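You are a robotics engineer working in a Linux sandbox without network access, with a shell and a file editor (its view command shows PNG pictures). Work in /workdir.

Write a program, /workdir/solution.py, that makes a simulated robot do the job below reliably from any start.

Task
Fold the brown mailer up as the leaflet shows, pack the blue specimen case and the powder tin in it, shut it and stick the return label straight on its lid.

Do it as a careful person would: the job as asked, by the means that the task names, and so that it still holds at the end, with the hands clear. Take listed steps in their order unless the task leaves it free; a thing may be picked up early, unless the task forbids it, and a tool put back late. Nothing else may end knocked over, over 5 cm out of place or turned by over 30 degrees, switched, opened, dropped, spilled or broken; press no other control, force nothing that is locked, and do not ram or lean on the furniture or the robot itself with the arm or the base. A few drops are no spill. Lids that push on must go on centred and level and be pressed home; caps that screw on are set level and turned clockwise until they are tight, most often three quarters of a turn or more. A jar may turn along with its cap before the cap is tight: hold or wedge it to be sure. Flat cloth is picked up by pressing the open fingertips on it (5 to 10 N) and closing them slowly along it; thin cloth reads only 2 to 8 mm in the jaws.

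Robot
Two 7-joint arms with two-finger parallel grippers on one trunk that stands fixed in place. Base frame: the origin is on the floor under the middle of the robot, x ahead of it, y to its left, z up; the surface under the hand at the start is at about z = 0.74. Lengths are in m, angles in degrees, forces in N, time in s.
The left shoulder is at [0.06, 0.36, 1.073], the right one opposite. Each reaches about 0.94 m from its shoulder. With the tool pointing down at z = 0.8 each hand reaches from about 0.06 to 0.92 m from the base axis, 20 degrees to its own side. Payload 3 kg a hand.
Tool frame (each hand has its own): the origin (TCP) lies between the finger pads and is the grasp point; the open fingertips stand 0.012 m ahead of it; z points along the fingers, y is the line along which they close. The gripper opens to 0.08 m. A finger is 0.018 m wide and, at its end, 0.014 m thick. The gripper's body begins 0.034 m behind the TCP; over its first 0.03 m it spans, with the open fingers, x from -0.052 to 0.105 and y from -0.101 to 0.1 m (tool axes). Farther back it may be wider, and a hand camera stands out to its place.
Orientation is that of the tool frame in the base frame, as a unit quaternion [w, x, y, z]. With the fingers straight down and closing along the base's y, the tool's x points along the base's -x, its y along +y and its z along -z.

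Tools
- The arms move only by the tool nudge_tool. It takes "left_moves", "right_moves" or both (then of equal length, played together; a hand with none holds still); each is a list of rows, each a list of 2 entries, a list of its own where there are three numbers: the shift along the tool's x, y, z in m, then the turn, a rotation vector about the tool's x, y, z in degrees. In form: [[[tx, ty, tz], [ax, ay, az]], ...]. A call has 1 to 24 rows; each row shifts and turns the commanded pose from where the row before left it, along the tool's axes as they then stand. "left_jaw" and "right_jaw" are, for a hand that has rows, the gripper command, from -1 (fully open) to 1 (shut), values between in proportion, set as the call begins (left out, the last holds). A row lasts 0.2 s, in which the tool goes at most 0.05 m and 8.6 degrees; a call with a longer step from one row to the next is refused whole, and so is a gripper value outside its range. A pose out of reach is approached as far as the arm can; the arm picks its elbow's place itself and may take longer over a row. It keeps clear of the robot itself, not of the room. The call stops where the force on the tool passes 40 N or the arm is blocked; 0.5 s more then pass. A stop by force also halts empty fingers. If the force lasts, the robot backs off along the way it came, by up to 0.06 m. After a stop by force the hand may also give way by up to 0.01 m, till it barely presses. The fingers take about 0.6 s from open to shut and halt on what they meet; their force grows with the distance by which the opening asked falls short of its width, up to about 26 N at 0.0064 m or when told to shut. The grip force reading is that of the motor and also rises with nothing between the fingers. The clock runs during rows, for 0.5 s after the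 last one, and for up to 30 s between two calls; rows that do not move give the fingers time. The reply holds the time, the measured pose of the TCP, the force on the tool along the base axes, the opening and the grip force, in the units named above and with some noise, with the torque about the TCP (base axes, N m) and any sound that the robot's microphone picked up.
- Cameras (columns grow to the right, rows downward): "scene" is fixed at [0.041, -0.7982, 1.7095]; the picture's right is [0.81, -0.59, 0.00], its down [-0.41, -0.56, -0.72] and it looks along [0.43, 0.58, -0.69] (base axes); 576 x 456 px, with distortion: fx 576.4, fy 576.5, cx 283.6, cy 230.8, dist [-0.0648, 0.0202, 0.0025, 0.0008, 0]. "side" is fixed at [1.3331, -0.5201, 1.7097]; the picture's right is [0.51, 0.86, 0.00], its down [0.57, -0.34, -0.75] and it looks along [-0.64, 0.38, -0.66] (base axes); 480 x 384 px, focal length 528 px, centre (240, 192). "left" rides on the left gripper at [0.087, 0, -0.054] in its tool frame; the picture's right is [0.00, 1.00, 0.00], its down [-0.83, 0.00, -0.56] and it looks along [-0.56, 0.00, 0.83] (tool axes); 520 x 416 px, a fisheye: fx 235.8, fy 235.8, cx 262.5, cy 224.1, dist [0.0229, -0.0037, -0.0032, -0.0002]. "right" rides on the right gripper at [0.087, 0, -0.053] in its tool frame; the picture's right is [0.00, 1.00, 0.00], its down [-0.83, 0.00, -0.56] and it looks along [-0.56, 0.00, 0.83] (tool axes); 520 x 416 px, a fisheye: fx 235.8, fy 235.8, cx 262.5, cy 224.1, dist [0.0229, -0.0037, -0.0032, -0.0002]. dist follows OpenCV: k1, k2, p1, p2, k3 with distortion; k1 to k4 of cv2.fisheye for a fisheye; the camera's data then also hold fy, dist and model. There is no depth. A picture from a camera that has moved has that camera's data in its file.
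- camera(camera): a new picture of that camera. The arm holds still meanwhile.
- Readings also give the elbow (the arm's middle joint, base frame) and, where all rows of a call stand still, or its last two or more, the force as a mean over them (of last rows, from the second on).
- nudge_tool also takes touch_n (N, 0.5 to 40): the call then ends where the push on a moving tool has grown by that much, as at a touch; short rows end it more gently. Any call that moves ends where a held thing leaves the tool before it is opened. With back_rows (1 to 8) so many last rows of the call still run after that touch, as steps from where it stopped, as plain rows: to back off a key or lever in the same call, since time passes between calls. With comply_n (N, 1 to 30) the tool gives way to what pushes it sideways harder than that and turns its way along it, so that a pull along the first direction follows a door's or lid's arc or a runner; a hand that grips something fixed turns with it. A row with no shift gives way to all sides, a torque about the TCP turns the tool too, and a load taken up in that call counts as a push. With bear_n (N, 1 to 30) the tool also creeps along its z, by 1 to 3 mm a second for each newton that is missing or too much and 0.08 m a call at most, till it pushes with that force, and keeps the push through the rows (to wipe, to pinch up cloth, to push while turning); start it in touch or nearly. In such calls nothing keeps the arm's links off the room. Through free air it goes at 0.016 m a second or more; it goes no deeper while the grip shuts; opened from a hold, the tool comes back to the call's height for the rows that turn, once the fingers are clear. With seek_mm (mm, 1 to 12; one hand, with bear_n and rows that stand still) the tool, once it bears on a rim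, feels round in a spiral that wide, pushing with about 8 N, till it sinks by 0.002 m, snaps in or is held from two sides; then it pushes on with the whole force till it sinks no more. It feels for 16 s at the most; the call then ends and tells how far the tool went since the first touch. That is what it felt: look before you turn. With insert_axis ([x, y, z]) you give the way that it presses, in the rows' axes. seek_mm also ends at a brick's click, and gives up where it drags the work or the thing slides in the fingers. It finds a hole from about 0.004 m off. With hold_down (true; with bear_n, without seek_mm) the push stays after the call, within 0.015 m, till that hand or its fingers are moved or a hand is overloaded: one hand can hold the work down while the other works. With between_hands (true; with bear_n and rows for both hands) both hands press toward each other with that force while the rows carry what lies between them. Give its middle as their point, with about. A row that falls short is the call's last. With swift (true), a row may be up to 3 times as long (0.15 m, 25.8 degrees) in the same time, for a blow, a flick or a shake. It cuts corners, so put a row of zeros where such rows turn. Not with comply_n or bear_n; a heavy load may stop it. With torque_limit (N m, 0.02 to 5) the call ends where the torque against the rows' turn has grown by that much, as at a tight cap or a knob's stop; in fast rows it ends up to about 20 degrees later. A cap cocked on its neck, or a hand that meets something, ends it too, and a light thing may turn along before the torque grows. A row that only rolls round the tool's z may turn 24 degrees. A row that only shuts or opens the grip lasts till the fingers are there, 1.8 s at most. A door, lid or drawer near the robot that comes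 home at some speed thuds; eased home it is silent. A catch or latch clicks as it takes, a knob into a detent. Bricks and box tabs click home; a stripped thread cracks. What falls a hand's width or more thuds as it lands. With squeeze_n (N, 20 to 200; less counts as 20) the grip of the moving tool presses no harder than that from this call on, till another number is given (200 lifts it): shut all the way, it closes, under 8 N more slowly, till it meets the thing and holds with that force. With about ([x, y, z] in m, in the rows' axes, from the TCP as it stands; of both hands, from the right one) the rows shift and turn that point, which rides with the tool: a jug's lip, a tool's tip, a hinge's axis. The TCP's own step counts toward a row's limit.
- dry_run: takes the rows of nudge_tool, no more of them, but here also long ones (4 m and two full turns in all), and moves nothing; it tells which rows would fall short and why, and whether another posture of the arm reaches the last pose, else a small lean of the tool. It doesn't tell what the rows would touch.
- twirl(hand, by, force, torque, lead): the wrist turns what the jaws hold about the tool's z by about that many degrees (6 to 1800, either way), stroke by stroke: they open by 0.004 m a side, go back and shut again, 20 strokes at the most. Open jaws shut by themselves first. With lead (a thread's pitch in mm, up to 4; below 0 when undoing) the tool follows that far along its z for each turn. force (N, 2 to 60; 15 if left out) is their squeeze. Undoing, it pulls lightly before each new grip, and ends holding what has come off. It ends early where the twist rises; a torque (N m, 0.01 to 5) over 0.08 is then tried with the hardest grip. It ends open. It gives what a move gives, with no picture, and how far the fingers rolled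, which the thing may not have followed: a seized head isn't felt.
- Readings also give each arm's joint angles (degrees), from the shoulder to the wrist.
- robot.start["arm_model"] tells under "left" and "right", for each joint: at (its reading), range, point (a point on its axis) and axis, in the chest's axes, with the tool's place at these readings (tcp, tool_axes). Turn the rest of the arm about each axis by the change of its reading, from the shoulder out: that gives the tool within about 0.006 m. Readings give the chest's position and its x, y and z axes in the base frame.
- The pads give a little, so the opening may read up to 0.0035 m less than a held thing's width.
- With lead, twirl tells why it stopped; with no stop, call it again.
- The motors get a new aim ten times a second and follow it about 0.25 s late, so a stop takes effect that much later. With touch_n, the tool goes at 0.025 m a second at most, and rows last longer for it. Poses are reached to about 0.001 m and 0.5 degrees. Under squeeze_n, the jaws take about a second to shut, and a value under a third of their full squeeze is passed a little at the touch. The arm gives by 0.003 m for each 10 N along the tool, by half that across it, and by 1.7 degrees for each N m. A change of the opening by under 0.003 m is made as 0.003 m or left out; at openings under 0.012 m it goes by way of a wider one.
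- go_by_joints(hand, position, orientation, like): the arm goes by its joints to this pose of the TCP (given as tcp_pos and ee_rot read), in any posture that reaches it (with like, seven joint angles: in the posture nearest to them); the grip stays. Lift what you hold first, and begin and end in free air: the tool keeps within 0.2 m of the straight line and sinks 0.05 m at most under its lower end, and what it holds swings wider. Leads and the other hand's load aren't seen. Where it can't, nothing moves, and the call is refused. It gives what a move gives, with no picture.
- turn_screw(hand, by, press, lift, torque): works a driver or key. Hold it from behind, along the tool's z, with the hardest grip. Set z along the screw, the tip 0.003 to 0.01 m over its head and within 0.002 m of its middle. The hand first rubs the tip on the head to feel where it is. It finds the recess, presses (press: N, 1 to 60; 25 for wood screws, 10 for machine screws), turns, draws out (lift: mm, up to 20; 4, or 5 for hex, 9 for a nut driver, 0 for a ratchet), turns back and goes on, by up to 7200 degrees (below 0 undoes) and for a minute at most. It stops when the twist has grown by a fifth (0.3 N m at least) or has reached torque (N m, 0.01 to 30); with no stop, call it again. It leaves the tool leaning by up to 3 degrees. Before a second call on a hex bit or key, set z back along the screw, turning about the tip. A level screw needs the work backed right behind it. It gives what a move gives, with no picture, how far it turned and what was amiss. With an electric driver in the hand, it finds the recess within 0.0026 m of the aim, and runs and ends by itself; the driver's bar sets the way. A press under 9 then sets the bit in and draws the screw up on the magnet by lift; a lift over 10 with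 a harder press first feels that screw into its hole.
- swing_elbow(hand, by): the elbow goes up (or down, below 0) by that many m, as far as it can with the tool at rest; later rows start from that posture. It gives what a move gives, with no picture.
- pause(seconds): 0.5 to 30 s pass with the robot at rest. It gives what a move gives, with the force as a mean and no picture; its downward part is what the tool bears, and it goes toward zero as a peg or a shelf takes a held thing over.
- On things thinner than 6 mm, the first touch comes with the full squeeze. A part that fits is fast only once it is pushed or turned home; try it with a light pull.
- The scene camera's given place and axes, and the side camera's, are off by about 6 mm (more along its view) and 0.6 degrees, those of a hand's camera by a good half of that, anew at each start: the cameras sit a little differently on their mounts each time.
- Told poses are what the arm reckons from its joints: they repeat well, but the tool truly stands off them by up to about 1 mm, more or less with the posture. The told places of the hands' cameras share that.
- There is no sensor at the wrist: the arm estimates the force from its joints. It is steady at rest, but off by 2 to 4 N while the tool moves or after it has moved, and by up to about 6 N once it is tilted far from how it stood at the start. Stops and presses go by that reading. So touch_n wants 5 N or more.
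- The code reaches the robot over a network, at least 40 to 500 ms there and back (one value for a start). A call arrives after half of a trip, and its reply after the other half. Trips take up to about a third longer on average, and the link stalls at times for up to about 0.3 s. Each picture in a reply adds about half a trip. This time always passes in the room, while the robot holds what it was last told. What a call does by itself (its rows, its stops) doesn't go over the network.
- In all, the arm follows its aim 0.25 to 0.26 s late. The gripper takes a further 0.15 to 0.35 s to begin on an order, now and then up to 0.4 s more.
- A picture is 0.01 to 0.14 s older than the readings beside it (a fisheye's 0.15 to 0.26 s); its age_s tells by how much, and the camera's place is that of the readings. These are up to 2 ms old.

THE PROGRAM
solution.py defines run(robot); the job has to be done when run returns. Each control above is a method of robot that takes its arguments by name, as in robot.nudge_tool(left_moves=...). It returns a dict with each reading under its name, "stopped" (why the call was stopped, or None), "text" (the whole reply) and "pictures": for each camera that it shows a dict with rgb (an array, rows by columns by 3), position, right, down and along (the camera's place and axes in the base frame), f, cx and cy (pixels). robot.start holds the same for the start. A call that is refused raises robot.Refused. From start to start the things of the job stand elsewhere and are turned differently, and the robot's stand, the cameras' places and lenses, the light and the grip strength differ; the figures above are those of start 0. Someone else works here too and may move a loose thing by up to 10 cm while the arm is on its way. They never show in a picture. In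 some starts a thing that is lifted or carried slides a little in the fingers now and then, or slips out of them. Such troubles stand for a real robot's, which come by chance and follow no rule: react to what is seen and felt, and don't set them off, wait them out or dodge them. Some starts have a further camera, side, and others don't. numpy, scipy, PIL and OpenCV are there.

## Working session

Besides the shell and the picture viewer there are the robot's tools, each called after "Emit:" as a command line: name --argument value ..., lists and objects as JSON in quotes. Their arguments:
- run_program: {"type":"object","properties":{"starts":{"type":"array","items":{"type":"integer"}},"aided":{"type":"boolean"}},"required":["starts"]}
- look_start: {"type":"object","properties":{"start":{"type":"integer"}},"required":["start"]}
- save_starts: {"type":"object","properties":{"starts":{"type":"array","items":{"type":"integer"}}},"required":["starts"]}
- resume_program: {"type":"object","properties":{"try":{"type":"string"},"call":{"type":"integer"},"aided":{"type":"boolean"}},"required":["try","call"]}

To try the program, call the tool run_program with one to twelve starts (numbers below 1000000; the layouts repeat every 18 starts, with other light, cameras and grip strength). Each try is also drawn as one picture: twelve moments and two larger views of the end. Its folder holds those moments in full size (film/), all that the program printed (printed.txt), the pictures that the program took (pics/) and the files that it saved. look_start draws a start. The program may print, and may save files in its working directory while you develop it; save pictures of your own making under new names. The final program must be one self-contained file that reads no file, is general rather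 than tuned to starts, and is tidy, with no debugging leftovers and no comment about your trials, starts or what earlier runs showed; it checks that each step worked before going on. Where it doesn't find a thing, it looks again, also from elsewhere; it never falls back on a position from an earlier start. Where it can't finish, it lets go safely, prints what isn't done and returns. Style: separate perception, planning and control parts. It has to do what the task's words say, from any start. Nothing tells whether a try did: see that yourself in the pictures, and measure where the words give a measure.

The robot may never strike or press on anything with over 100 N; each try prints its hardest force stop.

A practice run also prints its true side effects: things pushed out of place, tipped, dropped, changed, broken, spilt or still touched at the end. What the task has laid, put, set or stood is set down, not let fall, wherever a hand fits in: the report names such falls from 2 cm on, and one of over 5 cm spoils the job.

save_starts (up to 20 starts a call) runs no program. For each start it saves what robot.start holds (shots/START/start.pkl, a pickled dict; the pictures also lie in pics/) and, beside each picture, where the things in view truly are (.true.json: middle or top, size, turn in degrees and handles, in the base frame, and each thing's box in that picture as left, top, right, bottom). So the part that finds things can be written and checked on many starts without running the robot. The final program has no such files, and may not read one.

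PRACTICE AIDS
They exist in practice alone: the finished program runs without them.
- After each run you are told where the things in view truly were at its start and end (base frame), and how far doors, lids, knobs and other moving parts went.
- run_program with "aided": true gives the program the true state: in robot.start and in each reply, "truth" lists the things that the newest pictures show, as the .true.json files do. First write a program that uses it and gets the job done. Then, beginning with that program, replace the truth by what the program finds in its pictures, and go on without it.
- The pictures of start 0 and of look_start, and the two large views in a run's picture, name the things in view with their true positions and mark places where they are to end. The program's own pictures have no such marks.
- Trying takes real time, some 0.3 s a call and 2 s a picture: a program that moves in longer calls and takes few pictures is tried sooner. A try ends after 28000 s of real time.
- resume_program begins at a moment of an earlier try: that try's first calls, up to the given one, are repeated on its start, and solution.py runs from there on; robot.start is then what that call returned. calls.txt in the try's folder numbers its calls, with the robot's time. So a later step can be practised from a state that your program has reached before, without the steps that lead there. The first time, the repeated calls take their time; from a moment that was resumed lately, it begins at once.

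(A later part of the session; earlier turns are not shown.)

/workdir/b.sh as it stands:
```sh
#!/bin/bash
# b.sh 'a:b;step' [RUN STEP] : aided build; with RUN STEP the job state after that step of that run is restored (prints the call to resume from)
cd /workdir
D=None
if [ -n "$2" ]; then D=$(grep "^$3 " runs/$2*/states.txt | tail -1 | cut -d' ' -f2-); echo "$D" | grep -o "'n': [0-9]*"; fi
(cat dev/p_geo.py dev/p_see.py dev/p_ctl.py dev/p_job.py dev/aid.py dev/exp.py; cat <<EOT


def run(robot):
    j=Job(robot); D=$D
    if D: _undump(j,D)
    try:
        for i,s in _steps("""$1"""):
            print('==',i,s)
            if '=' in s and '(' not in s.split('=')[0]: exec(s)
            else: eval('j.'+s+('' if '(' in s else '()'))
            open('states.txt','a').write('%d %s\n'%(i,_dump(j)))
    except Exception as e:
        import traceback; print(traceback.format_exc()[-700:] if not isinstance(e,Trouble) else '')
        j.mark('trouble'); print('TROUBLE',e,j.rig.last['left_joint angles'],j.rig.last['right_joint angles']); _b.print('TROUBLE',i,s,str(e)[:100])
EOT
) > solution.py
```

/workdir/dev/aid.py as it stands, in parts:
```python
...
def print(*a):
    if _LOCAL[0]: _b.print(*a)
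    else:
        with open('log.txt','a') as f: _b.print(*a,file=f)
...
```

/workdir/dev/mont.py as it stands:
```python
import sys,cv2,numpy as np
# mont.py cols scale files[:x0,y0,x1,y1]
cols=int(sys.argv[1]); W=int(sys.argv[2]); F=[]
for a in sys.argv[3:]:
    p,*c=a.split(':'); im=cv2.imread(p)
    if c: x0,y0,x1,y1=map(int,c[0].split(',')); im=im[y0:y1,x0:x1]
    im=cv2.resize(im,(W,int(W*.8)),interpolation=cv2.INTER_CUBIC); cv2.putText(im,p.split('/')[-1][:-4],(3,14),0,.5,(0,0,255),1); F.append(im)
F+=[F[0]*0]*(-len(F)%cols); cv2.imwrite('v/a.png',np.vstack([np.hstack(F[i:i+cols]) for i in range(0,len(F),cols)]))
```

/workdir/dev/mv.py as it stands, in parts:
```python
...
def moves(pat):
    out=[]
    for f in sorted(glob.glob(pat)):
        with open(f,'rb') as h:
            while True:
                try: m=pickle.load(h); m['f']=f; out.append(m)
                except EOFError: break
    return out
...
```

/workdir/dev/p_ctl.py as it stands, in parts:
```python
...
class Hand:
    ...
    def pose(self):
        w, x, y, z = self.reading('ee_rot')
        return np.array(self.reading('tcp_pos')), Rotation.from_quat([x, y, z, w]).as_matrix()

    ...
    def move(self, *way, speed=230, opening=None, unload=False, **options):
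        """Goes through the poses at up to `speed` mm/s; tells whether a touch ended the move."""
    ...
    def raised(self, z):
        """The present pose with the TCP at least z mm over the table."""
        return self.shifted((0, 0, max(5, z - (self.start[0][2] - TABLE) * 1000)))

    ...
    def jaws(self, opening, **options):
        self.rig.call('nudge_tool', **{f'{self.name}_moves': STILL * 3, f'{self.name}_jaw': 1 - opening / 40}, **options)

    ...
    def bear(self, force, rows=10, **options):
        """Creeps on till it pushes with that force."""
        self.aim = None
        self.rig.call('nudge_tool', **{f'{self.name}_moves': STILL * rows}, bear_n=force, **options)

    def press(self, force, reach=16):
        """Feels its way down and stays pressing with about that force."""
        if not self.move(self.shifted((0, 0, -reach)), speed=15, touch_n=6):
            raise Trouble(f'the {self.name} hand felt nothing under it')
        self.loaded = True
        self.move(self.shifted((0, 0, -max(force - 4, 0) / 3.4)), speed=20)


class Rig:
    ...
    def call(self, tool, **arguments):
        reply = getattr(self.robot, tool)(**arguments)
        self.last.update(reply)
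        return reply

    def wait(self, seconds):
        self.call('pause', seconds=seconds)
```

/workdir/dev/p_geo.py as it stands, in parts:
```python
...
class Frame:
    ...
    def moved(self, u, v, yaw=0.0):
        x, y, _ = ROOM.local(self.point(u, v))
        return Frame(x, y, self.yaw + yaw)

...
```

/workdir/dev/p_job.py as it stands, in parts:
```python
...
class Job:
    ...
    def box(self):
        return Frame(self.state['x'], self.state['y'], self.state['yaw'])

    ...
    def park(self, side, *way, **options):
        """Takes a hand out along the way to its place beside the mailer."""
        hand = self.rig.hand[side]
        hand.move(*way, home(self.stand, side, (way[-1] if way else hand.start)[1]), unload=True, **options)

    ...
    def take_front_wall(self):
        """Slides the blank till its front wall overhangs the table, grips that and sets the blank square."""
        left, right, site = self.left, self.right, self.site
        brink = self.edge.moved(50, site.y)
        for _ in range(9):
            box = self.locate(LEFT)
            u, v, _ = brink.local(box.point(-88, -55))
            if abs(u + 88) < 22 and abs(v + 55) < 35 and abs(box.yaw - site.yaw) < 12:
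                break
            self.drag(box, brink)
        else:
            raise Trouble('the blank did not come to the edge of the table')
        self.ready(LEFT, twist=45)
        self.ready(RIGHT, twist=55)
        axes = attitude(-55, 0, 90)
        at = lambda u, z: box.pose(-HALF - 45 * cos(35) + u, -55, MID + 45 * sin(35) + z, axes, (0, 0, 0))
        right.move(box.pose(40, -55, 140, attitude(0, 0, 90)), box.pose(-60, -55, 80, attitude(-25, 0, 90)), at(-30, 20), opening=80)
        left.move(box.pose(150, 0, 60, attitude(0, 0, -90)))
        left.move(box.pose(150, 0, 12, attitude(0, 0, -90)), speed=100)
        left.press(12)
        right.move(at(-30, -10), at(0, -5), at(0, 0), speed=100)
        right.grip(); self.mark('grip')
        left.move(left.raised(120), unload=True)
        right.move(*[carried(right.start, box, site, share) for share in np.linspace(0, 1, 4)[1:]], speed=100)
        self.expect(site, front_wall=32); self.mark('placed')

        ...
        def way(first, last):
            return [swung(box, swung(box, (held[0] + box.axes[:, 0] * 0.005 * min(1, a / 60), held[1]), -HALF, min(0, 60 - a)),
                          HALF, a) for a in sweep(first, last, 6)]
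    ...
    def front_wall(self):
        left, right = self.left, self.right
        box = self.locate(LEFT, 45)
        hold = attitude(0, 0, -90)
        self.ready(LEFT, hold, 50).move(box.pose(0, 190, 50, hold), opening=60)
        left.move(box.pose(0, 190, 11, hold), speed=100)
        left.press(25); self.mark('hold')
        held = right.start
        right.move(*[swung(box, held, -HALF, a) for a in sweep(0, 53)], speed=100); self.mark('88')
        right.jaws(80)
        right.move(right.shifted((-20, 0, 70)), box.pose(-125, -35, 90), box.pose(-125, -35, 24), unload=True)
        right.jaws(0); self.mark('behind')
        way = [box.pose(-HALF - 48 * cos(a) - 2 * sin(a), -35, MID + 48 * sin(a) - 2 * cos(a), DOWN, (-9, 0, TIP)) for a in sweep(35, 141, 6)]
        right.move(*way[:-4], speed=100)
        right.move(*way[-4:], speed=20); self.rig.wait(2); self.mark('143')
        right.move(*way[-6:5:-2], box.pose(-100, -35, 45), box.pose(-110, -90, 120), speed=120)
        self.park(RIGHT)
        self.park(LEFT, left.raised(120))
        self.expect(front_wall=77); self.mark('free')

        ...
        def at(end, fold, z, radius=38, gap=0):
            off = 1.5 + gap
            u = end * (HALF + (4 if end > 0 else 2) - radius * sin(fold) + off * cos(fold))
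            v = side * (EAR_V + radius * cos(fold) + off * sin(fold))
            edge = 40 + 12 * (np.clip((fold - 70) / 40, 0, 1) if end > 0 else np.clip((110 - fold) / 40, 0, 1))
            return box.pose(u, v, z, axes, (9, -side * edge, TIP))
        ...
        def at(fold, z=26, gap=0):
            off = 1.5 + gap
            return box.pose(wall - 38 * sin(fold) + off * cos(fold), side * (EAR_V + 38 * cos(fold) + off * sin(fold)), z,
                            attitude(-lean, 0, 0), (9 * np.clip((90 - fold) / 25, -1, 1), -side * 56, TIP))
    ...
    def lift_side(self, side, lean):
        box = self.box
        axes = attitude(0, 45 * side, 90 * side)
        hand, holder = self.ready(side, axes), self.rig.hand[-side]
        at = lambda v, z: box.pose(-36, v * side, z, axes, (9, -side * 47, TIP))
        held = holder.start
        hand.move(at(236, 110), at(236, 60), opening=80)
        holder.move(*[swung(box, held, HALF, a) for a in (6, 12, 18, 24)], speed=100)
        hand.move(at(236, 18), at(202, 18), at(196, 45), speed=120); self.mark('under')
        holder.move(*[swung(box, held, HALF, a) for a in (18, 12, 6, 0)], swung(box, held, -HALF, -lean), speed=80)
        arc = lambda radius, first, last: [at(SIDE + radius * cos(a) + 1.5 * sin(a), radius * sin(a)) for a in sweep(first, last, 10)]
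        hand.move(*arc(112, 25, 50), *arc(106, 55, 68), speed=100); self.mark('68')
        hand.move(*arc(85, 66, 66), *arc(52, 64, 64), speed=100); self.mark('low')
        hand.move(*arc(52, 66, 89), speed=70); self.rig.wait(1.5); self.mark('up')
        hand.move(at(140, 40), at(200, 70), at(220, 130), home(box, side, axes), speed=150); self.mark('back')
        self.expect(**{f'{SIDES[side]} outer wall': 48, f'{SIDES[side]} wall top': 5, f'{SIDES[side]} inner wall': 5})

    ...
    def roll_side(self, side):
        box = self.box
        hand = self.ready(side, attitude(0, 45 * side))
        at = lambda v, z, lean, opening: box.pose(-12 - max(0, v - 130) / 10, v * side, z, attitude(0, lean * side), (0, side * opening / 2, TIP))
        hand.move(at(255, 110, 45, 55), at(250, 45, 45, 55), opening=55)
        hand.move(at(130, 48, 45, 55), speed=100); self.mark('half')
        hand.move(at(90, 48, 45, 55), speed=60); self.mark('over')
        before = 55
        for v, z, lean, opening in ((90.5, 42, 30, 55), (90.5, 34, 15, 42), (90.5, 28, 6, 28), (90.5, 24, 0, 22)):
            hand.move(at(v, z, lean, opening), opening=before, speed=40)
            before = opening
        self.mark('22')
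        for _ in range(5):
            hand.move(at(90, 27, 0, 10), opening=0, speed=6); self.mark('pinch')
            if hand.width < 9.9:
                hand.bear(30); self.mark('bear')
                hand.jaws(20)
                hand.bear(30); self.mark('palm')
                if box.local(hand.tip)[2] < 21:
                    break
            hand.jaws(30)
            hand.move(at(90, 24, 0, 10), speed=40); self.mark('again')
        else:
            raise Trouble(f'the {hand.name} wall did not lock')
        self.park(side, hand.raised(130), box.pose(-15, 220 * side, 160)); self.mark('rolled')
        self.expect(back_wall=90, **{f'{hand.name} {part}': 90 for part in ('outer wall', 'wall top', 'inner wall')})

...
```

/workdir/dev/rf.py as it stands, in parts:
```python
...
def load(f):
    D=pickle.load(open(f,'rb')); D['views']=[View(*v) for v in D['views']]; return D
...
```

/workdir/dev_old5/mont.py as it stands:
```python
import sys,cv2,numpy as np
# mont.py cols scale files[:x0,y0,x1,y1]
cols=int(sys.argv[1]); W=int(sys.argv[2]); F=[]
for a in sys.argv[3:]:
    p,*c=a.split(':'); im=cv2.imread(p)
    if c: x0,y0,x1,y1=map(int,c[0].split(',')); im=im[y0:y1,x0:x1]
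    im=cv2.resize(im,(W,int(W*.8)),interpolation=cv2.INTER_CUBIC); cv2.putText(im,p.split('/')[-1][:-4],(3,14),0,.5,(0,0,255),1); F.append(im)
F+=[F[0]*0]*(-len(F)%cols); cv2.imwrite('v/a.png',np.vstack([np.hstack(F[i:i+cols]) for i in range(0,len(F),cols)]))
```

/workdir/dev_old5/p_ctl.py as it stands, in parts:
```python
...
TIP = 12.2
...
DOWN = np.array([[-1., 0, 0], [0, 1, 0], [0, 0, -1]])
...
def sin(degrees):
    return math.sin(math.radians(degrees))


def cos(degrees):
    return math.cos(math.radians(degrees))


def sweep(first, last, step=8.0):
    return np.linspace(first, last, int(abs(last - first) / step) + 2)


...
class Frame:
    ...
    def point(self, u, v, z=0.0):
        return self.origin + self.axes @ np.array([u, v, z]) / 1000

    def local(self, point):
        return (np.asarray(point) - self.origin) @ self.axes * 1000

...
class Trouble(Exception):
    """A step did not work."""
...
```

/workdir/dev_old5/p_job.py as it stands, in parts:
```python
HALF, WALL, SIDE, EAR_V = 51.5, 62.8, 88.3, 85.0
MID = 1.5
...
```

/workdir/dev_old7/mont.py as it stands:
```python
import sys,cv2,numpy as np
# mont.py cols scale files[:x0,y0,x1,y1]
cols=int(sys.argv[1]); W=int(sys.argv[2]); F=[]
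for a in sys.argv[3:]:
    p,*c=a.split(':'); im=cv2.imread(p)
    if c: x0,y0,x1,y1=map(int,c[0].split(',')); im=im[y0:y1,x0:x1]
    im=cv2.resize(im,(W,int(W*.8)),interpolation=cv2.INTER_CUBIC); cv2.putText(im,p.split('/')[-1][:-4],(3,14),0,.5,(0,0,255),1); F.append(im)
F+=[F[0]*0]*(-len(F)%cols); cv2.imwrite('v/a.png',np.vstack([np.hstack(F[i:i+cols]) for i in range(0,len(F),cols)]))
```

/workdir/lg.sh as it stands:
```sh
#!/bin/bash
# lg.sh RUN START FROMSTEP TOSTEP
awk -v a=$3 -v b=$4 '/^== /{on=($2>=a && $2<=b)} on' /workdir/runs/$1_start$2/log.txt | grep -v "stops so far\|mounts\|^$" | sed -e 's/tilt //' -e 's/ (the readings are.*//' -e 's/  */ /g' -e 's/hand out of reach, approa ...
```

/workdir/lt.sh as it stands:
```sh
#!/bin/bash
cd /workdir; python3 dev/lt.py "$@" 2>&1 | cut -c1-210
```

```bash
cd /workdir; cat runs/048_start2/log.txt | cut -c1-150
```

```text
== -1 e1
   * nudge stops so far: 1, the hardest at 41 N
pinch   90.4 69.3 110.7 tab v=82.02 z=2.62 w 9.2 tip z 26.0 [  0 -10   2] 
   * nudge stops so far: 1, the hardest at 41 N
w12.0   90.4 71.0 101.6 tab v=73.67 z=2.91 w 14.2 tip z 26.9 [ 0 -6  3] 
   * nudge stops so far: 1, the hardest at 41 N
 b8     90.4 70.9 101.8 tab v=73.79 z=2.91 w 14.0 tip z 26.9 [-3 -8  9] 
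   * nudge stops so far: 1, the hardest at 41 N
 b16    90.4 70.8 102.1 tab v=74.02 z=2.90 w 14.0 tip z 25.0 [ -3 -10  16] 
   * nudge stops so far: 1, the hardest at 41 N
 b26    90.4 70.8 102.3 tab v=74.24 z=2.87 w 14.2 tip z 21.9 [-5 -9 26] 
   * nudge stops so far: 1, the hardest at 41 N
 up     89.2 75.9 95.0 tab v=71.65 z=2.97 w 16.9 tip z 21.3 [ 2 -1  3] 
   * nudge stops so far: 1, the hardest at 41 N
pinch   90.4 70.3 109.7 tab v=81.98 z=2.51 w 9.2 tip z 21.9 [  0 -11   4] 
   * nudge stops so far: 1, the hardest at 41 N
w11.3   90.4 68.7 109.8 tab v=80.37 z=2.70 w 12.1 tip z 22.3 [ 0 -7  1] 
   * nudge stops so far: 1, the hardest at 41 N
 b8     90.4 69.2 109.3 tab v=80.35 z=2.65 w 12.1 tip z 21.9 [-3 -7  8] 
   * nudge stops so far: 1, the hardest at 41 N
 b16    90.4 69.4 108.9 tab v=80.11 z=2.63 w 12.2 tip z 21.9 [-5 -9 16] 
   * nudge stops so far: 1, the hardest at 41 N
 b26    90.4 69.8 108.4 tab v=79.98 z=2.59 w 12.4 tip z 21.8 [ -8 -12  26] 
   * nudge stops so far: 1, the hardest at 41 N
 up     89.9 69.9 108.1 tab v=79.77 z=2.66 w 16.4 tip z 22.1 [ 1 -2  3] 
   * nudge stops so far: 1, the hardest at 41 N
pinch   90.3 68.0 112.0 tab v=82.08 z=2.78 w 9.2 tip z 22.2 [ 1 -7  0] 
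   * nudge stops so far: 1, the hardest at 41 N
w10.7   90.4 68.6 108.4 tab v=78.69 z=2.77 w 11.3 tip z 24.1 [ 1 -5  4] 
   * nudge stops so far: 1, the hardest at 41 N
 b8     90.4 68.7 108.3 tab v=78.68 z=2.75 w 11.3 tip z 24.0 [ 0 -6  8] 
   * nudge stops so far: 1, the hardest at 41 N
 b16    90.3 69.0 108.1 tab v=78.79 z=2.73 w 11.5 tip z 21.9 [ 0 -8 16] 
   * nudge stops so far: 1, the hardest at 41 N
 b26    90.4 69.8 107.2 tab v=78.64 z=2.63 w 11.9 tip z 21.7 [ -4 -10  26] 
   * nudge stops so far: 1, the hardest at 41 N
 up     89.8 70.2 107.3 tab v=79.20 z=2.66 w 15.8 tip z 21.9 [0 0 2] 
   * nudge stops so far: 1, the hardest at 41 N
pinch   90.3 68.7 111.3 tab v=82.05 z=2.70 w 9.2 tip z 22.3 [ 0 -4  0] 
   * nudge stops so far: 1, the hardest at 41 N
w10.2   90.4 68.7 108.6 tab v=79.02 z=2.74 w 11.2 tip z 23.4 [ 1 -2  2] 
   * nudge stops so far: 1, the hardest at 41 N
 b8     90.4 68.8 108.6 tab v=79.13 z=2.73 w 11.2 tip z 21.9 [ 1 -5  8] 
   * nudge stops so far: 1, the hardest at 41 N
 b16    90.4 69.0 108.4 tab v=79.12 z=2.70 w 11.3 tip z 21.7 [-2 -7 15] 
   * nudge stops so far: 1, the hardest at 41 N
 b26    90.4 69.9 107.5 tab v=79.08 z=2.60 w 11.5 tip z 21.6 [ -5 -11  28] 
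   * nudge stops so far: 1, the hardest at 41 N
 up     90.4 69.6 107.1 tab v=78.31 z=2.67 w 15.7 tip z 21.9 [ 1 -3  5] 
   * nudge stops so far: 1, the hardest at 41 N
pinch   90.3 69.4 110.7 tab v=82.13 z=2.63 w 9.2 tip z 22.1 [ 1 -5  2] 
   * nudge stops so far: 1, the hardest at 41 N
w9.7    90.4 69.8 110.2 tab v=82.00 z=2.57 w 9.4 tip z 22.3 [ 0 -4  2] 
   * nudge stops so far: 1, the hardest at 41 N
 b8     89.9 69.8 105.9 tab v=77.19 z=2.81 w 12.4 tip z 21.8 [-1 -2  9] 
   * nudge stops so far: 1, the hardest at 41 N
 b16    89.9 69.7 106.4 tab v=77.64 z=2.79 w 12.1 tip z 21.8 [-4 -5 15] 
   * nudge stops so far: 1, the hardest at 41 N
 b26    89.9 69.7 106.7 tab v=77.98 z=2.77 w 12.1 tip z 21.8 [-6 -7 26] 
   * nudge heard: click
   * nudge stops so far: 1, the hardest at 41 N
 up     89.5 90.1 89.2 tab v=80.80 z=0.36 w 16.0 tip z 22.0 [ 2 -1  1] CLICK
   * nudge stops so far: 1, the hardest at 41 N
pinch   90.0 90.4 90.1 tab v=82.16 z=0.26 w 9.4 tip z 22.7 [ 2 -3  0] 
   * nudge stops so far: 1, the hardest at 41 N
w9.2    90.0 90.4 90.1 tab v=82.16 z=0.26 w 9.4 tip z 22.7 [ 0 -3  0] 
   * nudge stops so far: 1, the hardest at 41 N
 b8     90.3 90.3 90.1 tab v=82.06 z=0.23 w 9.4 tip z 22.1 [-1 -6  8] 
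   * nudge stops so far: 1, the hardest at 41 N
 b16    90.3 90.3 90.1 tab v=82.06 z=0.23 w 9.4 tip z 22.1 [-6 -8 16] 
   * nudge stops so far: 1, the hardest at 41 N
 b26    90.4 90.3 90.1 tab v=82.06 z=0.22 w 9.4 tip z 22.0 [ -6 -10  26] 
   * nudge stops so far: 1, the hardest at 41 N
 up     89.5 91.2 88.1 tab v=80.80 z=0.23 w 16.4 tip z 20.6 [1 1 1] 
   * nudge stops so far: 1, the hardest at 41 N
pinch   90.0 91.7 88.8 tab v=82.16 z=0.10 w 9.4 tip z 22.0 [-1 -3  1] 
```

```bash
cd /workdir; cat dev/mv.py | head -20; python3 - <<'E'
import pickle,glob
def mv(p):
    f=open(p,'rb'); out=[]
    while 1:
        try: out.append(pickle.load(f))
        except EOFError: return out
for d in sorted(glob.glob('runs/047_*')):
    M=mv(d+'/moves.pkl'); print(d,[max(m['r'].get(h+'_grasp_force',0) for m in M) for h in ('left','right')],[(round(m['r']['right_gripper_width']*1e3,1),m['r']['right_grasp_force']) for m in M if m['k'].get('right_jaw')==1][:8])
M=mv('runs/048_start2/moves.pkl')
print([(round(m['r']['right_gripper_width']*1e3,1),m['r']['right_grasp_force']) for m in M])
E
grep -h grasp runs/03[67]*/printed.txt | head
```

```text
import sys,glob,re; sys.path.insert(0,'/workdir/dev')
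from kin import *
def moves(pat):
    out=[]
    for f in sorted(glob.glob(pat)):
        with open(f,'rb') as h:
            while True:
                try: m=pickle.load(h); m['f']=f; out.append(m)
                except EOFError: break
    return out
ARM={h:Arm(h) for h in ('left','right')}
def swivel(h,q):
    P=ARM[h].fk(q)[2]; s,e,w=P[1],P[3],P[5]; n=(w-s)/np.linalg.norm(w-s); up=np.array([0,0,1.])-n[2]*n; up/=np.linalg.norm(up); out=np.cross(up,n)*(1 if h=='left' else -1)
    return np.degrees(np.arctan2((e-s)@out,(e-s)@up))
runs/047_start1 [23.5, 23.7] [(4.3, 22.9), (0.0, 18.0), (8.6, 23.1), (9.2, 23.4), (29.0, 17.7), (25.4, 23.3), (23.4, 22.8), (22.1, 23.1)]
runs/047_start11 [25.4, 25.5] [(3.5, 24.9), (0.0, 18.1), (8.0, 24.3)]
runs/047_start12 [19.2, 25.8] [(3.6, 25.4), (0.0, 19.8), (0.0, 18.3)]
runs/047_start15 [29.6, 29.6] [(2.9, 29.0), (0.0, 19.8), (2.9, 28.5)]
runs/047_start2 [42.7, 42.6] [(2.9, 42.1), (0.0, 31.7), (2.9, 41.8), (2.5, 42.0), (9.2, 42.1), (9.2, 42.3), (15.8, 41.6), (9.2, 42.5)]
runs/047_start3 [26.5, 26.9] [(3.2, 26.2), (0.0, 17.8), (2.9, 26.2)]
runs/047_start5 [22.0, 28.4] [(3.1, 27.9), (0.0, 19.8), (0.0, 21.6)]
runs/047_start6 [22.6, 22.7] [(4.4, 21.7), (0.0, 17.1), (2.9, 22.6)]
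runs/047_start8 [42.6, 42.6] [(2.7, 42.1), (0.0, 32.3), (2.9, 42.1)]
runs/047_start9 [1.2, 35.5] [(2.9, 34.6), (0.0, 25.8), (0.0, 27.0)]
[(9.2, 42.1), (14.2, 8.0), (14.0, 7.9), (14.0, 10.7), (14.2, 11.9), (16.9, 4.9), (9.2, 42.1), (12.1, 3.3), (12.1, 3.9), (12.2, 3.8), (12.4, 4.5), (16.4, 0.0), (9.2, 42.0), (11.3, 4.6), (11.3, 4.8), (11.5, 5.9), (11.9, 6.1), (15.8, 0.1), (9.2, 41.9), (11.2, 4.0), (11.2, 4.4), (11.3, 4.7), (11.5, 5.8), (15.7, 0.2), (9.2, 42.2), (9.4, 8.6), (12.4, 14.8), (12.1, 14.3), (12.1, 12.8), (16.0, 0.0), (9.4, 42.4), (9.4, 42.0), (9.4, 42.3), (9.4, 42.1), (9.4, 41.7), (16.4, 0.1), (9.4, 42.2)]
```

```bash
cd /workdir; ./lg.sh 047 9 3 3 220; for s in 5 12 11 3 6 8 15 2; do echo "-- $s"; ./lg.sh 047 $s 3 3 130 | grep -v "^==\|SEEN\| J \|^88\|^free"; done
```

```text
== 3 front_wall
 SEEN 5 locate q=0.85 err -1.4 0.5 0.1 fw=35/33 bw=66/66 l=-1/-99
hold t140 c81 472 113 -0.6 0 fw=34 F [-5 2 20] [1 3 2] w 60.1 2.9 z 3.1 20.6
 J [-22 26 20 147 -45 12 -49] [ 47 34 17 130 -108 58 67]
88 t143 c82 471 113 -0.7 0 fw=86 bw=66 F [-5 2 20] [0 3 3] w 60.1 2.9 z 3.1 35.8
 STOP stopped in row 1 (left hand): the force on the tool passed its limit at 40 N
behind t150 c85 475 113 -0.0 0 fw=41 bw=66 F [-1 1 2] [ 1 2 -1] w 60.1 0.0 z 3.3 23.7
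143 t159 c88 494 116 4.9 0 fw=42 bw=66 F [-1 1 2] [1 1 1] w 60.1 0.0 z 3.3 33.0
free t165 c91 494 116 5.0 0 F [-1 0 0] [ 1 1 -1] w 60.1 0.0 z 185.5 180.4
-- 5
hold t136 c82 450 -53 -0.7 0 fw=34 F [-3 1 17] [ 2 -1 1] w 59.9 2.8 z 2.8 20.9
behind t145 c86 451 -54 -0.3 0 fw=41 bw=66 F [-2 0 17] [ 1 -2 -1] w 59.9 0.0 z 2.9 23.6
143 t154 c89 472 -51 5.2 0 fw=109 bw=66 F [ 4 -3 15] [-2 -2 1] w 59.6 0.0 z 2.9 33.3
-- 12
hold t140 c83 448 -42 -0.0 0 fw=33 bw=66 F [-3 3 19] [-2 0 -2] w 60.1 3.0 z 2.8 20.4
behind t150 c87 449 -42 0.3 0 fw=41 bw=66 F [-2 2 18] [ 1 -2 0] w 60.1 0.0 z 2.8 23.4
143 t158 c90 471 -39 6.2 0 fw=109 bw=66 F [ 3 -1 16] [-4 -3 2] w 59.4 0.0 z 2.8 33.9
-- 11
hold t142 c82 519 83 -0.3 0 fw=34 F [-4 2 18] [ 3 0 -1] w 60.2 2.8 z 3.1 20.1
behind t152 c86 521 83 -0.0 0 fw=42 bw=66 F [-1 0 18] [1 0 3] w 60.2 0.0 z 3.2 23.1
143 t161 c89 538 86 5.2 0 fw=114 bw=66 F [ 0 0 16] [-2 1 2] w 59.8 0.0 z 3.1 33.4
-- 3
hold t146 c83 447 0 -0.3 0 fw=34 F [-2 2 20] [ 0 -2 0] w 60.0 2.9 z 3.4 20.0
behind t157 c87 448 0 -0.0 0 fw=42 bw=66 F [-2 2 20] [ 2 -1 1] w 60.0 0.0 z 3.4 23.0
143 t166 c90 452 0 1.0 0 fw=134 bw=66 F [ 0 0 19] [-2 -1 3] w 60.2 0.0 z 3.2 34.0
-- 6
hold t157 c82 468 116 -0.7 1 fw=33 bw=66 F [-4 2 20] [ 2 1 -2] w 60.3 2.9 z 3.0 20.8
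behind t168 c86 469 116 -0.3 0 fw=42 bw=66 F [-2 1 19] [-1 1 1] w 60.3 0.0 z 3.0 22.8
143 t177 c89 473 116 0.7 0 fw=133 bw=66 F [-2 -1 19] [-3 1 4] w 60.1 0.0 z 3.1 33.4
-- 8
hold t135 c81 447 16 0.3 0 fw=34 F [-5 5 20] [-1 2 1] w 60.1 2.7 z 2.9 20.3
behind t145 c85 448 15 0.3 0 fw=42 bw=66 F [-2 4 19] [0 1 2] w 60.1 0.0 z 2.9 23.8
143 t154 c88 451 15 1.3 0 fw=136 bw=66 F [ 0 2 18] [-2 0 5] w 60.1 0.0 z 2.7 33.3
-- 15
hold t133 c83 447 104 -0.6 0 fw=34 bw=66 F [-4 2 20] [ 2 0 -2] w 60.1 2.9 z 2.8 20.1
behind t143 c87 449 104 -0.3 0 fw=42 bw=66 F [-2 1 20] [0 0 0] w 60.1 0.0 z 2.8 23.2
143 t151 c90 451 104 0.3 0 fw=134 bw=66 F [-1 1 19] [-1 -1 0] w 60.1 0.0 z 3.0 33.4
-- 2
hold t142 c82 447 59 -0.0 0 fw=34 F [-4 2 17] [3 1 0] w 59.9 2.9 z 3.2 20.3
behind t152 c86 448 59 -0.0 0 fw=42 bw=66 F [-3 1 16] [2 0 0] w 59.9 0.0 z 3.2 23.2
143 t161 c89 451 59 1.0 0 fw=135 bw=66 F [-1 0 16] [-3 1 4] w 59.9 0.0 z 3.2 33.4
```

```bash
cd /workdir; python3 - <<'E'
import sys; sys.path.insert(0,'dev')
from mv import *
for m in moves('runs/047_start9/moves.pkl'):
    if 80<=m['n']<=86:
        r=m['r']; print(m['n'],m['tool'],{k:(len(v) if isinstance(v,list) else v) for k,v in m['k'].items()},r['stopped'],np.round(r['left_ft_force']),np.round(r['right_ft_force']),np.round(r['left_tcp_pos'],3),np.round(r['right_tcp_pos'],3),np.round(r['right_joint angles']),np.round(r['left_elbow'],2),np.round(r['right_elbow'],2))
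E
python3 dev/mont.py 2 480 runs/047_start9/film/0[89]*.png runs/047_start9/film/1[01]*.png; ls runs/047_start9/film/
```

```text
80 nudge_tool {'left_moves': 6, 'touch_n': 6} stopped in row 5 (left hand): the force on the tool changed by as much as was asked; the commanded pose now lies on the row's line, as far along as the tool got [-1.  1.  4.] [0. 2. 2.] [0.471 0.304 0.756] [0.381 0.061 0.767] [  47.   34.   17.  130. -108.   58.   67.] [0.26 0.41 1.32] [ 0.21 -0.17  1.29]
81 nudge_tool {'left_moves': 2} None [-5.  2. 20.] [1. 3. 2.] [0.471 0.304 0.755] [0.381 0.062 0.767] [  47.   34.   17.  130. -108.   58.   67.] [0.26 0.41 1.32] [ 0.21 -0.17  1.29]
82 nudge_tool {'right_moves': 8} None [-5.  2. 20.] [-0.  3.  3.] [0.472 0.303 0.755] [0.416 0.061 0.788] [ 12.  36.  35. 124. -46.  30.  -7.] [0.26 0.41 1.32] [ 0.29 -0.26  1.29]
83 nudge_tool {'right_moves': 3, 'right_jaw': -1.0} stopped in row 1 (left hand): the force on the tool passed its limit at 40 N (the readings are from after the stop); the commanded pose is now the measured one [-2.  0.  4.] [ 1.  2. -2.] [0.471 0.304 0.756] [0.416 0.061 0.786] [ 12.  36.  35. 124. -46.  30.  -8.] [0.26 0.41 1.32] [ 0.29 -0.26  1.29]
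84 nudge_tool {'right_moves': 15} None [-2.  1.  6.] [ 1.  1. -1.] [0.471 0.303 0.756] [0.344 0.08  0.776] [ 31.  31.  23. 130. -31.  24.  80.] [0.26 0.41 1.32] [ 0.24 -0.22  1.3 ]
85 nudge_tool {'right_moves': 3, 'right_jaw': 1.0} None [-1.  1.  2.] [ 1.  2. -1.] [0.472 0.304 0.756] [0.344 0.08  0.776] [ 31.  31.  22. 130. -31.  24.  80.] [0.26 0.41 1.32] [ 0.24 -0.21  1.3 ]
86 nudge_tool {'right_moves': 16} None [-1.  1.  2.] [-1.  2. -0.] [0.471 0.304 0.756] [0.429 0.079 0.797] [ 24.  34.  24. 120. -26.  31.  69.] [0.26 0.41 1.32] [ 0.26 -0.23  1.29]
00_0s.png
01_19s.png
02_38s.png
03_50s.png
04_69s.png
05_86s.png
06_104s.png
07_126s.png
08_154s.png
09_173s.png
10_205s.png
11_237s.png
```

View /workdir/v/a.png

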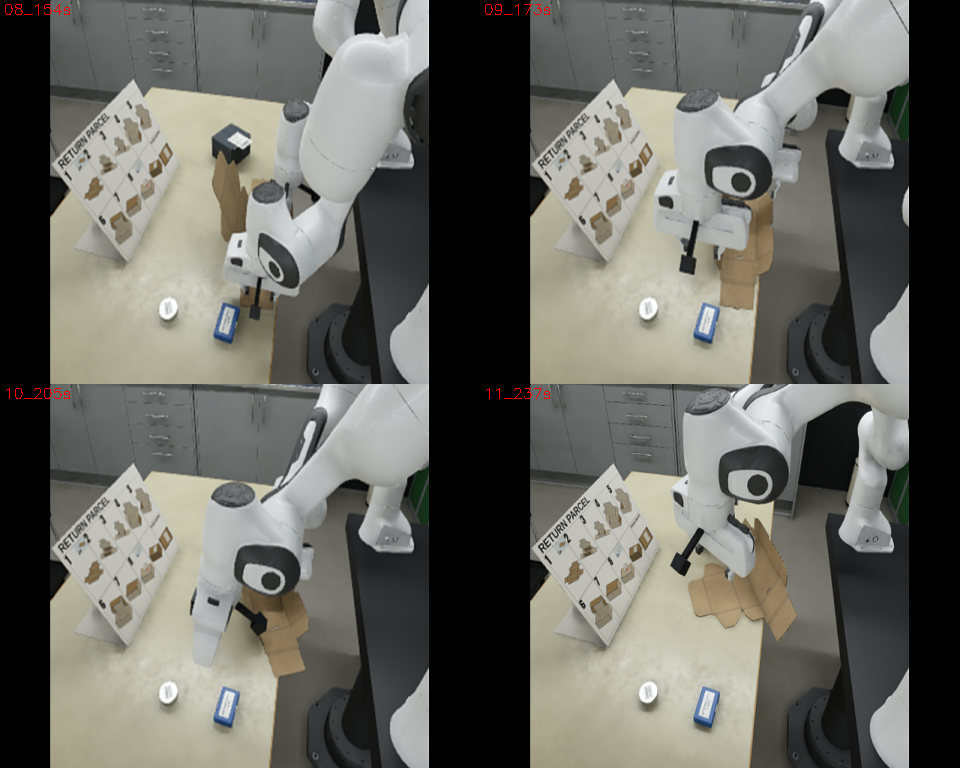

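```bash
cd /workdir; for s in 1 2 3 5 6 8 9 11 12 15; do echo "-- $s $(head -1 runs/047_start$s/states.txt | grep -o "'site.*'mounts" | cut -c1-70)"; ./lg.sh 047 $s 0 1 100 | grep "^survey\|^drag\|^grip\|^placed\|short\|STOP" | cut -d' ' -f1,4-6 | tr '\n' '|'; echo; done
```

```text
-- 1 'site': ((469.9), (-54.3), -0.1), 'edge': ((420.0), 0, -0.1), 'mounts
survey 562 -78 30.9|drag 477 -65 4.2|grip 478 -65 4.0|placed 467 -55 0.0|
-- 2 'site': ((448.0), (61.4), 0.0), 'edge': ((370.1), 0, 0.0), 'mounts
survey 579 91 -41.0| in row 23|drag 428 76 -9.5| right : row|grip 427 76 -10.0|placed 445 60 0.0|
-- 3 'site': ((448.0), (2.2), -0.1), 'edge': ((370.0), 0, -0.1), 'mounts
survey 525 -52 -19.6|drag 429 8 -2.3| right : row|grip 429 8 -2.0|placed 447 2 0.0|
-- 5 'site': ((448.0), (-50.7), -0.0), 'edge': ((370.3), 0, -0.0), 'mounts
survey 512 -76 25.4|drag 422 -60 -0.3| right : row|grip 424 -61 0.0|placed 449 -52 0.0|
-- 6 'site': ((469.9), (118.6), 0.1), 'edge': ((420.0), 0, 0.1), 'mounts
survey 563 92 -2.6|drag 474 121 0.3|grip 474 121 0.0|placed 467 118 0.0|
-- 8 'site': ((448.0), (15.4), -0.2), 'edge': ((369.3), 0, -0.2), 'mounts
survey 520 -8 26.9|drag 427 10 4.2| right : row|grip 426 11 5.0|placed 447 16 0.0|
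-- 9 'site': ((469.8), (116.6), 0.0), 'edge': ((419.9), 0, 0.0), 'mounts
survey 563 151 -28.3|drag 477 128 -6.5|grip 479 128 -6.0|placed 471 115 0.0|
-- 11 'site': ((520.6), (84.3), 0.0), 'edge': ((470.7), 0, 0.0), 'mounts
survey 587 -6 -19.9|drag 529 83 -7.2|grip 530 82 -7.0|placed 518 84 0.0|
-- 12 'site': ((448.1), (-38.9), 0.1), 'edge': ((370.2), 0, 0.1), 'mounts
survey 544 -36 -15.8|drag 432 -30 -1.6| right : row|grip 435 -30 -1.0|placed 447 -41 0.0|
-- 15 'site': ((447.9), (106.4), 0.1), 'edge': ((369.1), 0, 0.1), 'mounts
survey 548 141 -27.6|drag 432 126 -4.5| right : row|grip 432 126 -4.0|placed 446 106 0.0|
```

```bash
cd /workdir
python3 - <<'E'
import re
p='dev/p_job.py'; s=open(p).read()
def rep(a,b):
    global s
    assert s.count(a)==1,a
    s=s.replace(a,b)
rep("""        brink = self.edge.moved(50, site.y)
""","""        brink = self.edge.moved(min(62, site.x - self.edge.x), site.y)
""")
rep("""            u, v, _ = brink.local(box.point(-88, -55))
            if abs(u + 88) < 22 and abs(v + 55) < 35 and abs(box.yaw - site.yaw) < 12:
""","""            u, v, _ = self.edge.local(box.point(-88, -55))
            if max(-60, 340 - self.edge.x) < u < -4 and abs(v + 55 - site.y) < 35 and abs(box.yaw - site.yaw) < 12:
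""")
rep("at(-30, 20), opening=80)","at(-22, 20), opening=80)")
rep("right.move(at(-30, -10), at(0, -5)","right.move(at(-22, -8), at(0, -5)")
rep("""box.pose(-125, -35, 90), box.pose(-125, -35, 24), unload=True)""","""box.pose(-122, -35, 90), box.pose(-122, -35, 10), unload=True)""")
rep("""        way = [box.pose(-HALF - 48 * cos(a) - 2 * sin(a), -35, MID + 48 * sin(a) - 2 * cos(a), DOWN, (-9, 0, TIP)) for a in sweep(35, 141, 6)]
        right.move(*way[:-4], speed=100)
        right.move(*way[-4:], speed=20); self.rig.wait(2); self.mark('143')
        right.move(*way[-6:5:-2], box.pose(-100, -35, 45), box.pose(-110, -90, 120), speed=120)
""","""        at = lambda u, z: box.pose(u, -35, z, DOWN, (-9, 0, TIP))
        rising = [at(-HALF - WALL * cos(a) - 2 * sin(a), 80 * sin(a) - 30) for a in sweep(30, 84, 6)]
        over = [at(-HALF - 48 * cos(a) - 2 * sin(a), MID + 48 * sin(a) - 2 * cos(a)) for a in sweep(90, 141, 6)]
        right.move(*rising, *over[:-4], speed=100)
        right.move(*over[-4:], speed=20); self.rig.wait(2); self.mark('143')
        right.move(*over[-6::-2], at(-90, 48), box.pose(-110, -90, 120), speed=120)
""")
rep("""        hand.move(*arc(85, 66, 66), *arc(52, 64, 64), speed=100); self.mark('low')
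        hand.move(*arc(52, 66, 89), speed=70)""","""        hand.move(*arc(80, 66, 66), *arc(72, 42, 42), *arc(52, 36, 36), speed=100); self.mark('low')
        hand.move(*arc(52, 44, 89), speed=70)""")
rep("""            hand.move(at(90, 27, 0, 10), opening=0, speed=6); self.mark('pinch')
            if hand.width < 9.9:
                hand.bear(30); self.mark('bear')
                hand.jaws(20)
                hand.bear(30); self.mark('palm')
                if box.local(hand.tip)[2] < 21:
                    break
            hand.jaws(30)
            hand.move(at(90, 24, 0, 10), speed=40); self.mark('again')
        else:
            raise Trouble(f'the {hand.name} wall did not lock')
        self.park(side, hand.raised(130), box.pose(-15, 220 * side, 160)); self.mark('rolled')""",
"""            hand.move(at(90, 27.5, 0, 10), opening=0, speed=2.5, squeeze_n=20); self.mark('pinch')
            if hand.width < 9.9:
                hand.bear(30); self.mark('bear')
                hand.jaws(14)
                hand.bear(30); self.mark('palm')
                if box.local(hand.tip)[2] < 20.5:
                    break
            hand.jaws(22)
            hand.ease()
            hand.move(at(90, 24, 0, 10), speed=40); self.mark('again')
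        else:
            raise Trouble(f'the {hand.name} wall did not lock')
        hand.jaws(24, squeeze_n=200)
        hand.ease()
        self.park(side, hand.raised(130), box.pose(-15, 220 * side, 160)); self.mark('rolled')""")
open(p,'w').write(s)
p='dev/p_ctl.py'; s=open(p).read()
rep("""    def press(self, force, reach=16):""","""    def ease(self):
        \"\"\"Draws back till the push is gone, so that the commanded pose is the measured one again.\"\"\"
        give = max(0, -self.force @ self.pose[1][:, 2]) * 0.0003
        self.rig.call('nudge_tool', **{f'{self.name}_moves': [[[0, 0, -give / 2], [0, 0, 0]]] * 2})
        self.aim, self.loaded = None, False

    def press(self, force, reach=16):""")
open(p,'w').write(s)
E
echo > dev/exp.py; ls st | tr '\n' ' ' | cut -c1-600; (time ./lt.sh 5 - '0:4') 2>&1 | tail -32
```

```text
L11_0 L11_1 L11_10 L11_11 L11_12 L11_13 L11_14 L11_15 L11_16 L11_17 L11_18 L11_19 L11_2 L11_20 L11_21 L11_22 L11_23 L11_24 L11_25 L11_26 L11_27 L11_28 L11_29 L11_3 L11_30 L11_31 L11_32 L11_33 L11_34 L11_35 L11_36 L11_37 L11_38 L11_39 L11_4 L11_40 L11_41 L11_5 L11_6 L11_7 L11_8 L11_9 L5_0 L5_1 L5_10 L5_11 L5_12 L5_13 L5_14 L5_15 L5_16 L5_17 L5_18 L5_19 L5_2 L5_20 L5_21 L5_22 L5_23 L5_24 L5_25 L5_26 L5_27 L5_28 L5_29 L5_3 L5_30 L5_31 L5_32 L5_33 L5_34 L5_35 L5_36 L5_37 L5_38 L5_39 L5_4 L5_40 L5_41 L5_5 L5_6 L5_7 L5_8 L5_9 traj_L11 traj_L5 
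       base~L f 36.6, back wall~L f 28.8
 SEEN 3 locate q=0.99 err -0.4 0.1 -0.1 
grip       t61 [ 0.434 -0.057  0.742] -87.1 tilt 1.1 fw=34 gap109
       back wall~L f 5.4, L f~lid 5.3, front wall~R f 52.0
placed     t63 [ 0.445 -0.05   0.743] -90.0 tilt 1.1 fw=34 gap102
       front wall~R f 52.0
== 2 back_wall
 SEEN 4 locate q=0.94 err -0.3 -0.4 0.0 fw=32/34
hold       t76 [ 0.445 -0.05   0.743] -90.0 tilt 1.0 fw=34 gap226
       front wall~R f 52.0, L f~lid 15.1, L f~L lid wing 10.6
143        t84 [ 0.54  -0.05   0.773] -89.9 tilt 144.5 fw=-49 bw=143 gap22
       front wall~R f 52.1, L f~lid 21.1, L f~L lid wing 13.7
80         t87 [ 0.49  -0.05   0.793] -90.0 tilt 81.6 fw=14 bw=82 gap63
       front wall~R f 52.0, L f~lid 14.4, L f~L lid wing 9.8
0          t93 [ 0.445 -0.051  0.743] -90.0 tilt 1.1 fw=34 bw=72 l=-3 gap251
       front wall~R f 52.1
== 3 front_wall
 SEEN 5 locate q=0.95 err -0.7 -0.5 -0.1 fw=32/34 bw=72/73 l=-2/-3
hold       t103 [ 0.445 -0.051  0.743] -90.0 tilt 0.1 fw=35 bw=72 gap165
       front wall~R f 52.0, L f~L inner wall 23.9
88         t106 [ 0.446 -0.051  0.742] -89.9 tilt 0.2 fw=88 bw=72 gap140
       front wall~R f 52.0, L f~L inner wall 23.0
behind     t111 [ 0.446 -0.051  0.742] -89.9 tilt 0.0 fw=51 bw=72 gap94
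       front wall~R f 52.0, L f~L inner wall 22.2
143        t118 [ 0.446 -0.051  0.742] -89.8 tilt 0.0 fw=138 bw=73 gap70
       L f~L inner wall 22.9, front wall~R f 1.2
free       t124 [ 0.446 -0.051  0.742] -89.8 tilt 0.1 fw=80 bw=73 gap300
       front wall~R f 1.0, L f~L inner wall 23.3

real	0m45.750s
user	0m48.914s
sys	0m0.439s
```

```bash
cd /workdir; (time ./lt.sh 5 3 '4:23') 2>&1 | grep -A32 "== 12\|== 17" | cut -c1-190 | head -64; ./b.sh ':'
```

```text
== 12 lift_side(-1,8)
under      t225 [ 0.453 -0.051  0.762] -89.2 tilt 22.8 fw=91 bw=69 lfe=86 lbe=91 rfe=86 rbe=91 row=9 rwt=6 riw=5 gap215
       front wall~L f 52.0, R f~R inner wall 0.5
68         t229 [ 0.449 -0.051  0.742] -89.1 tilt 0.1 fw=82 bw=74 lfe=86 lbe=91 rfe=86 rbe=91 row=64 rwt=6 riw=5 gap171
       front wall~L f 52.0, R f~R inner wall 0.4
low        t231 [ 0.449 -0.051  0.742] -89.2 tilt 0.1 fw=82 bw=74 lfe=86 lbe=91 rfe=86 rbe=91 row=46 rwt=5 riw=4 gap145
       front wall~L f 52.0, R f~R inner wall 0.9, R body~R inner wall 0.4
up         t234 [ 0.449 -0.05   0.742] -89.2 tilt 0.1 fw=82 bw=74 lfe=86 lbe=91 rfe=89 rbe=91 row=88 gap114
       front wall~L f 52.0, R body~R inner wall 0.3, R f~R outer wall 0.8
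back       t237 [ 0.449 -0.05   0.742] -89.3 tilt 0.1 fw=82 bw=74 lfe=86 lbe=91 rfe=86 rbe=91 row=49 gap300
       front wall~L f 52.0, R f~R outer wall 0.6, R body~R inner wall 0.2
== 13 let_go(1)
== 14 hold_front(-1,0,35,50,2)
 SEEN 4 locate q=1.00 err -0.1 0.4 -0.0 fw=78/79 bw=72/73 l=0/-1 lfe=89/86 lbe=89/91 rfe=86/86 rbe=88/91 row=48/48 rwt=2/1 riw=1/2
holding    t251 [ 0.449 -0.051  0.742] -89.2 tilt 0.1 fw=88 bw=74 lfe=86 lbe=91 rfe=86 rbe=91 row=48 gap239
       front wall~L f 52.0, front wall~R f 52.0
== 15 brace
 SEEN 5 locate q=0.81 err -0.8 -0.3 -0.3 fw=88/88 bw=73/74 l=1/-1 lfe=90/86 lbe=89/91 rfe=86/86 rbe=90/91 row=46/48 rwt=2/1 riw=1/1
near       t261 [ 0.449 -0.051  0.742] -89.5 tilt 0.1 fw=88 bw=74 lfe=86 lbe=91 rfe=86 rbe=91 row=48 gap65
       front wall~R f 52.3, L body~L lid wing 3.6
touch      t262 [ 0.449 -0.051  0.742] -89.5 tilt 0.1 fw=88 bw=74 lfe=86 lbe=91 rfe=86 rbe=91 row=48 gap66
       front wall~R f 52.0, L back ear~L f 7.8
drag       t266 [ 0.448 -0.051  0.742] -89.3 tilt 0.1 fw=88 bw=89 lfe=84 lbe=91 rfe=86 rbe=91 row=48 gap64
       front wall~R f 52.1, L back ear~L f 14.2, L f~L front ear 11.2
press      t269 [ 0.448 -0.051  0.742] -89.2 tilt 0.1 fw=88 bw=88 lfe=83 lbe=90 rfe=86 rbe=91 row=48 gap64
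       front wall~R f 52.0, L f~L front ear 13.7, L back ear~L f 13.2
== 16 let_go(-1)
== 17 roll_side(-1)
half       t277 [ 0.449 -0.051  0.742] -89.1 tilt 0.1 fw=87 bw=88 lfe=84 lbe=90 rfe=90 rbe=91 row=90 rwt=8 riw=6 gap164
       front wall~R f 52.0, L f~L front ear 12.2, L back ear~L f 12.9, R f~R inner wall 0.7
over       t279 [ 0.449 -0.051  0.742] -89.1 tilt 0.1 fw=87 bw=88 lfe=83 lbe=90 rfe=90 rbe=91 row=90 rwt=51 riw=11 gap124
       L f~L front ear 11.6, L back ear~L f 10.9, R f~R inner wall 1.1
22         t282 [ 0.449 -0.051  0.742] -89.1 tilt 0.1 fw=87 bw=88 lfe=83 lbe=90 rfe=90 rbe=90 row=89 rwt=88 riw=71 gap58
       L f~L front ear 11.5, L back ear~L f 10.9, R f~R inner wall 1.0
   * nudge heard: click
pinch      t285 [ 0.449 -0.05   0.743] -89.2 tilt 0.9 fw=87 bw=88 lfe=88 lbe=93 rfe=90 rbe=90 row=89 rwt=87 riw=93 gap63
       L f~L front ear 13.4, L back ear~L f 12.5, R f~R inner wall 26.3, R f~R outer wall 25.0
bear       t288 [ 0.448 -0.05   0.742] -89.3 tilt 0.1 fw=87 bw=88 lfe=84 lbe=90 rfe=90 rbe=90 row=90 rwt=91 riw=90 gap63
       L f~L front ear 14.7, L back ear~L f 12.6, R f~R outer wall 20.3, R f~R inner wall 23.3, R body~R wall top 31.8
palm       t291 [ 0.448 -0.051  0.742] -89.3 tilt 0.1 fw=87 bw=88 lfe=82 lbe=87 rfe=90 rbe=90 row=90 rwt=90 riw=89 gap64
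       L f~L front ear 14.8, L back ear~L f 13.3, R f~R outer wall 16.9, R body~R wall top 46.8, R f~R inner wall 23.2
rolled     t296 [ 0.448 -0.051  0.742] -89.3 tilt 0.1 fw=87 bw=88 lfe=81 lbe=86 rfe=90 rbe=90 row=90 rwt=90 riw=90 gap272
       L f~L front ear 15.0, L back ear~L f 13.3, R body~R wall top 49.3
== 18 unbrace
unbraced   t298 [ 0.448 -0.051  0.742] -89.3 tilt 0.1 fw=87 bw=88 lfe=82 lbe=87 rfe=90 rbe=90 row=90 rwt=90 riw=90 gap300
       
== 19 hold_front(-1,35,60,53,2)
 SEEN 6 locate q=0.99 err 0.1 -0.1 0.1 fw=86/87 bw=87/88 l=2/-1 lfe=85/82 lbe=87/87 rfe=86/90 rbe=90/90 row=90/90 rwt=90/90 riw=90/90
holding    t308 [ 0.448 -0.051  0.742] -88.9 tilt 0.1 fw=88 bw=88 lfe=82 lbe=87 rfe=90 rbe=90 row=90 rwt=89 riw=90 gap300
       R f~R inner wall 0.3, front wall~R f 52.0
== 20 lift_side(1,0)
under      t315 [ 0.452 -0.051  0.762] -89.2 tilt 22.6 fw=89 bw=88 lfe=82 lbe=87 low=8 lwt=6 liw=5 rfe=90 rbe=90 row=90 rwt=89 riw=90 gap215
       front wall~R f 52.0, L f~L inner wall 0.4
68         t318 [ 0.448 -0.051  0.743] -89.1 tilt 1.2 fw=89 bw=88 lfe=87 lbe=87 low=63 lwt=6 liw=5 rfe=90 rbe=90 row=90 rwt=89 riw=90 gap172
       front wall~R f 52.0, L f~L inner wall 0.5
low        t320 [ 0.448 -0.051  0.743] -89.1 tilt 1.2 fw=89 bw=88 lfe=86 lbe=87 low=46 lwt=4 liw=4 rfe=90 rbe=90 row=90 rwt=89 riw=90 gap147
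       front wall~R f 52.0, L f~L inner wall 0.7, L body~L inner wall 0.4
up         t323 [ 0.448 -0.051  0.743] -89.1 tilt 1.2 fw=89 bw=88 lfe=89 lbe=89 low=87 rfe=90 rbe=90 row=90 rwt=89 riw=90 gap115
       front wall~R f 52.0, L body~L inner wall 0.3, L f~L outer wall 0.8
back       t326 [ 0.448 -0.052  0.743] -89.0 tilt 1.2 fw=89 bw=88 lfe=86 lbe=89 low=48 rfe=90 rbe=90 row=90 rwt=89 riw=90 gap300
```

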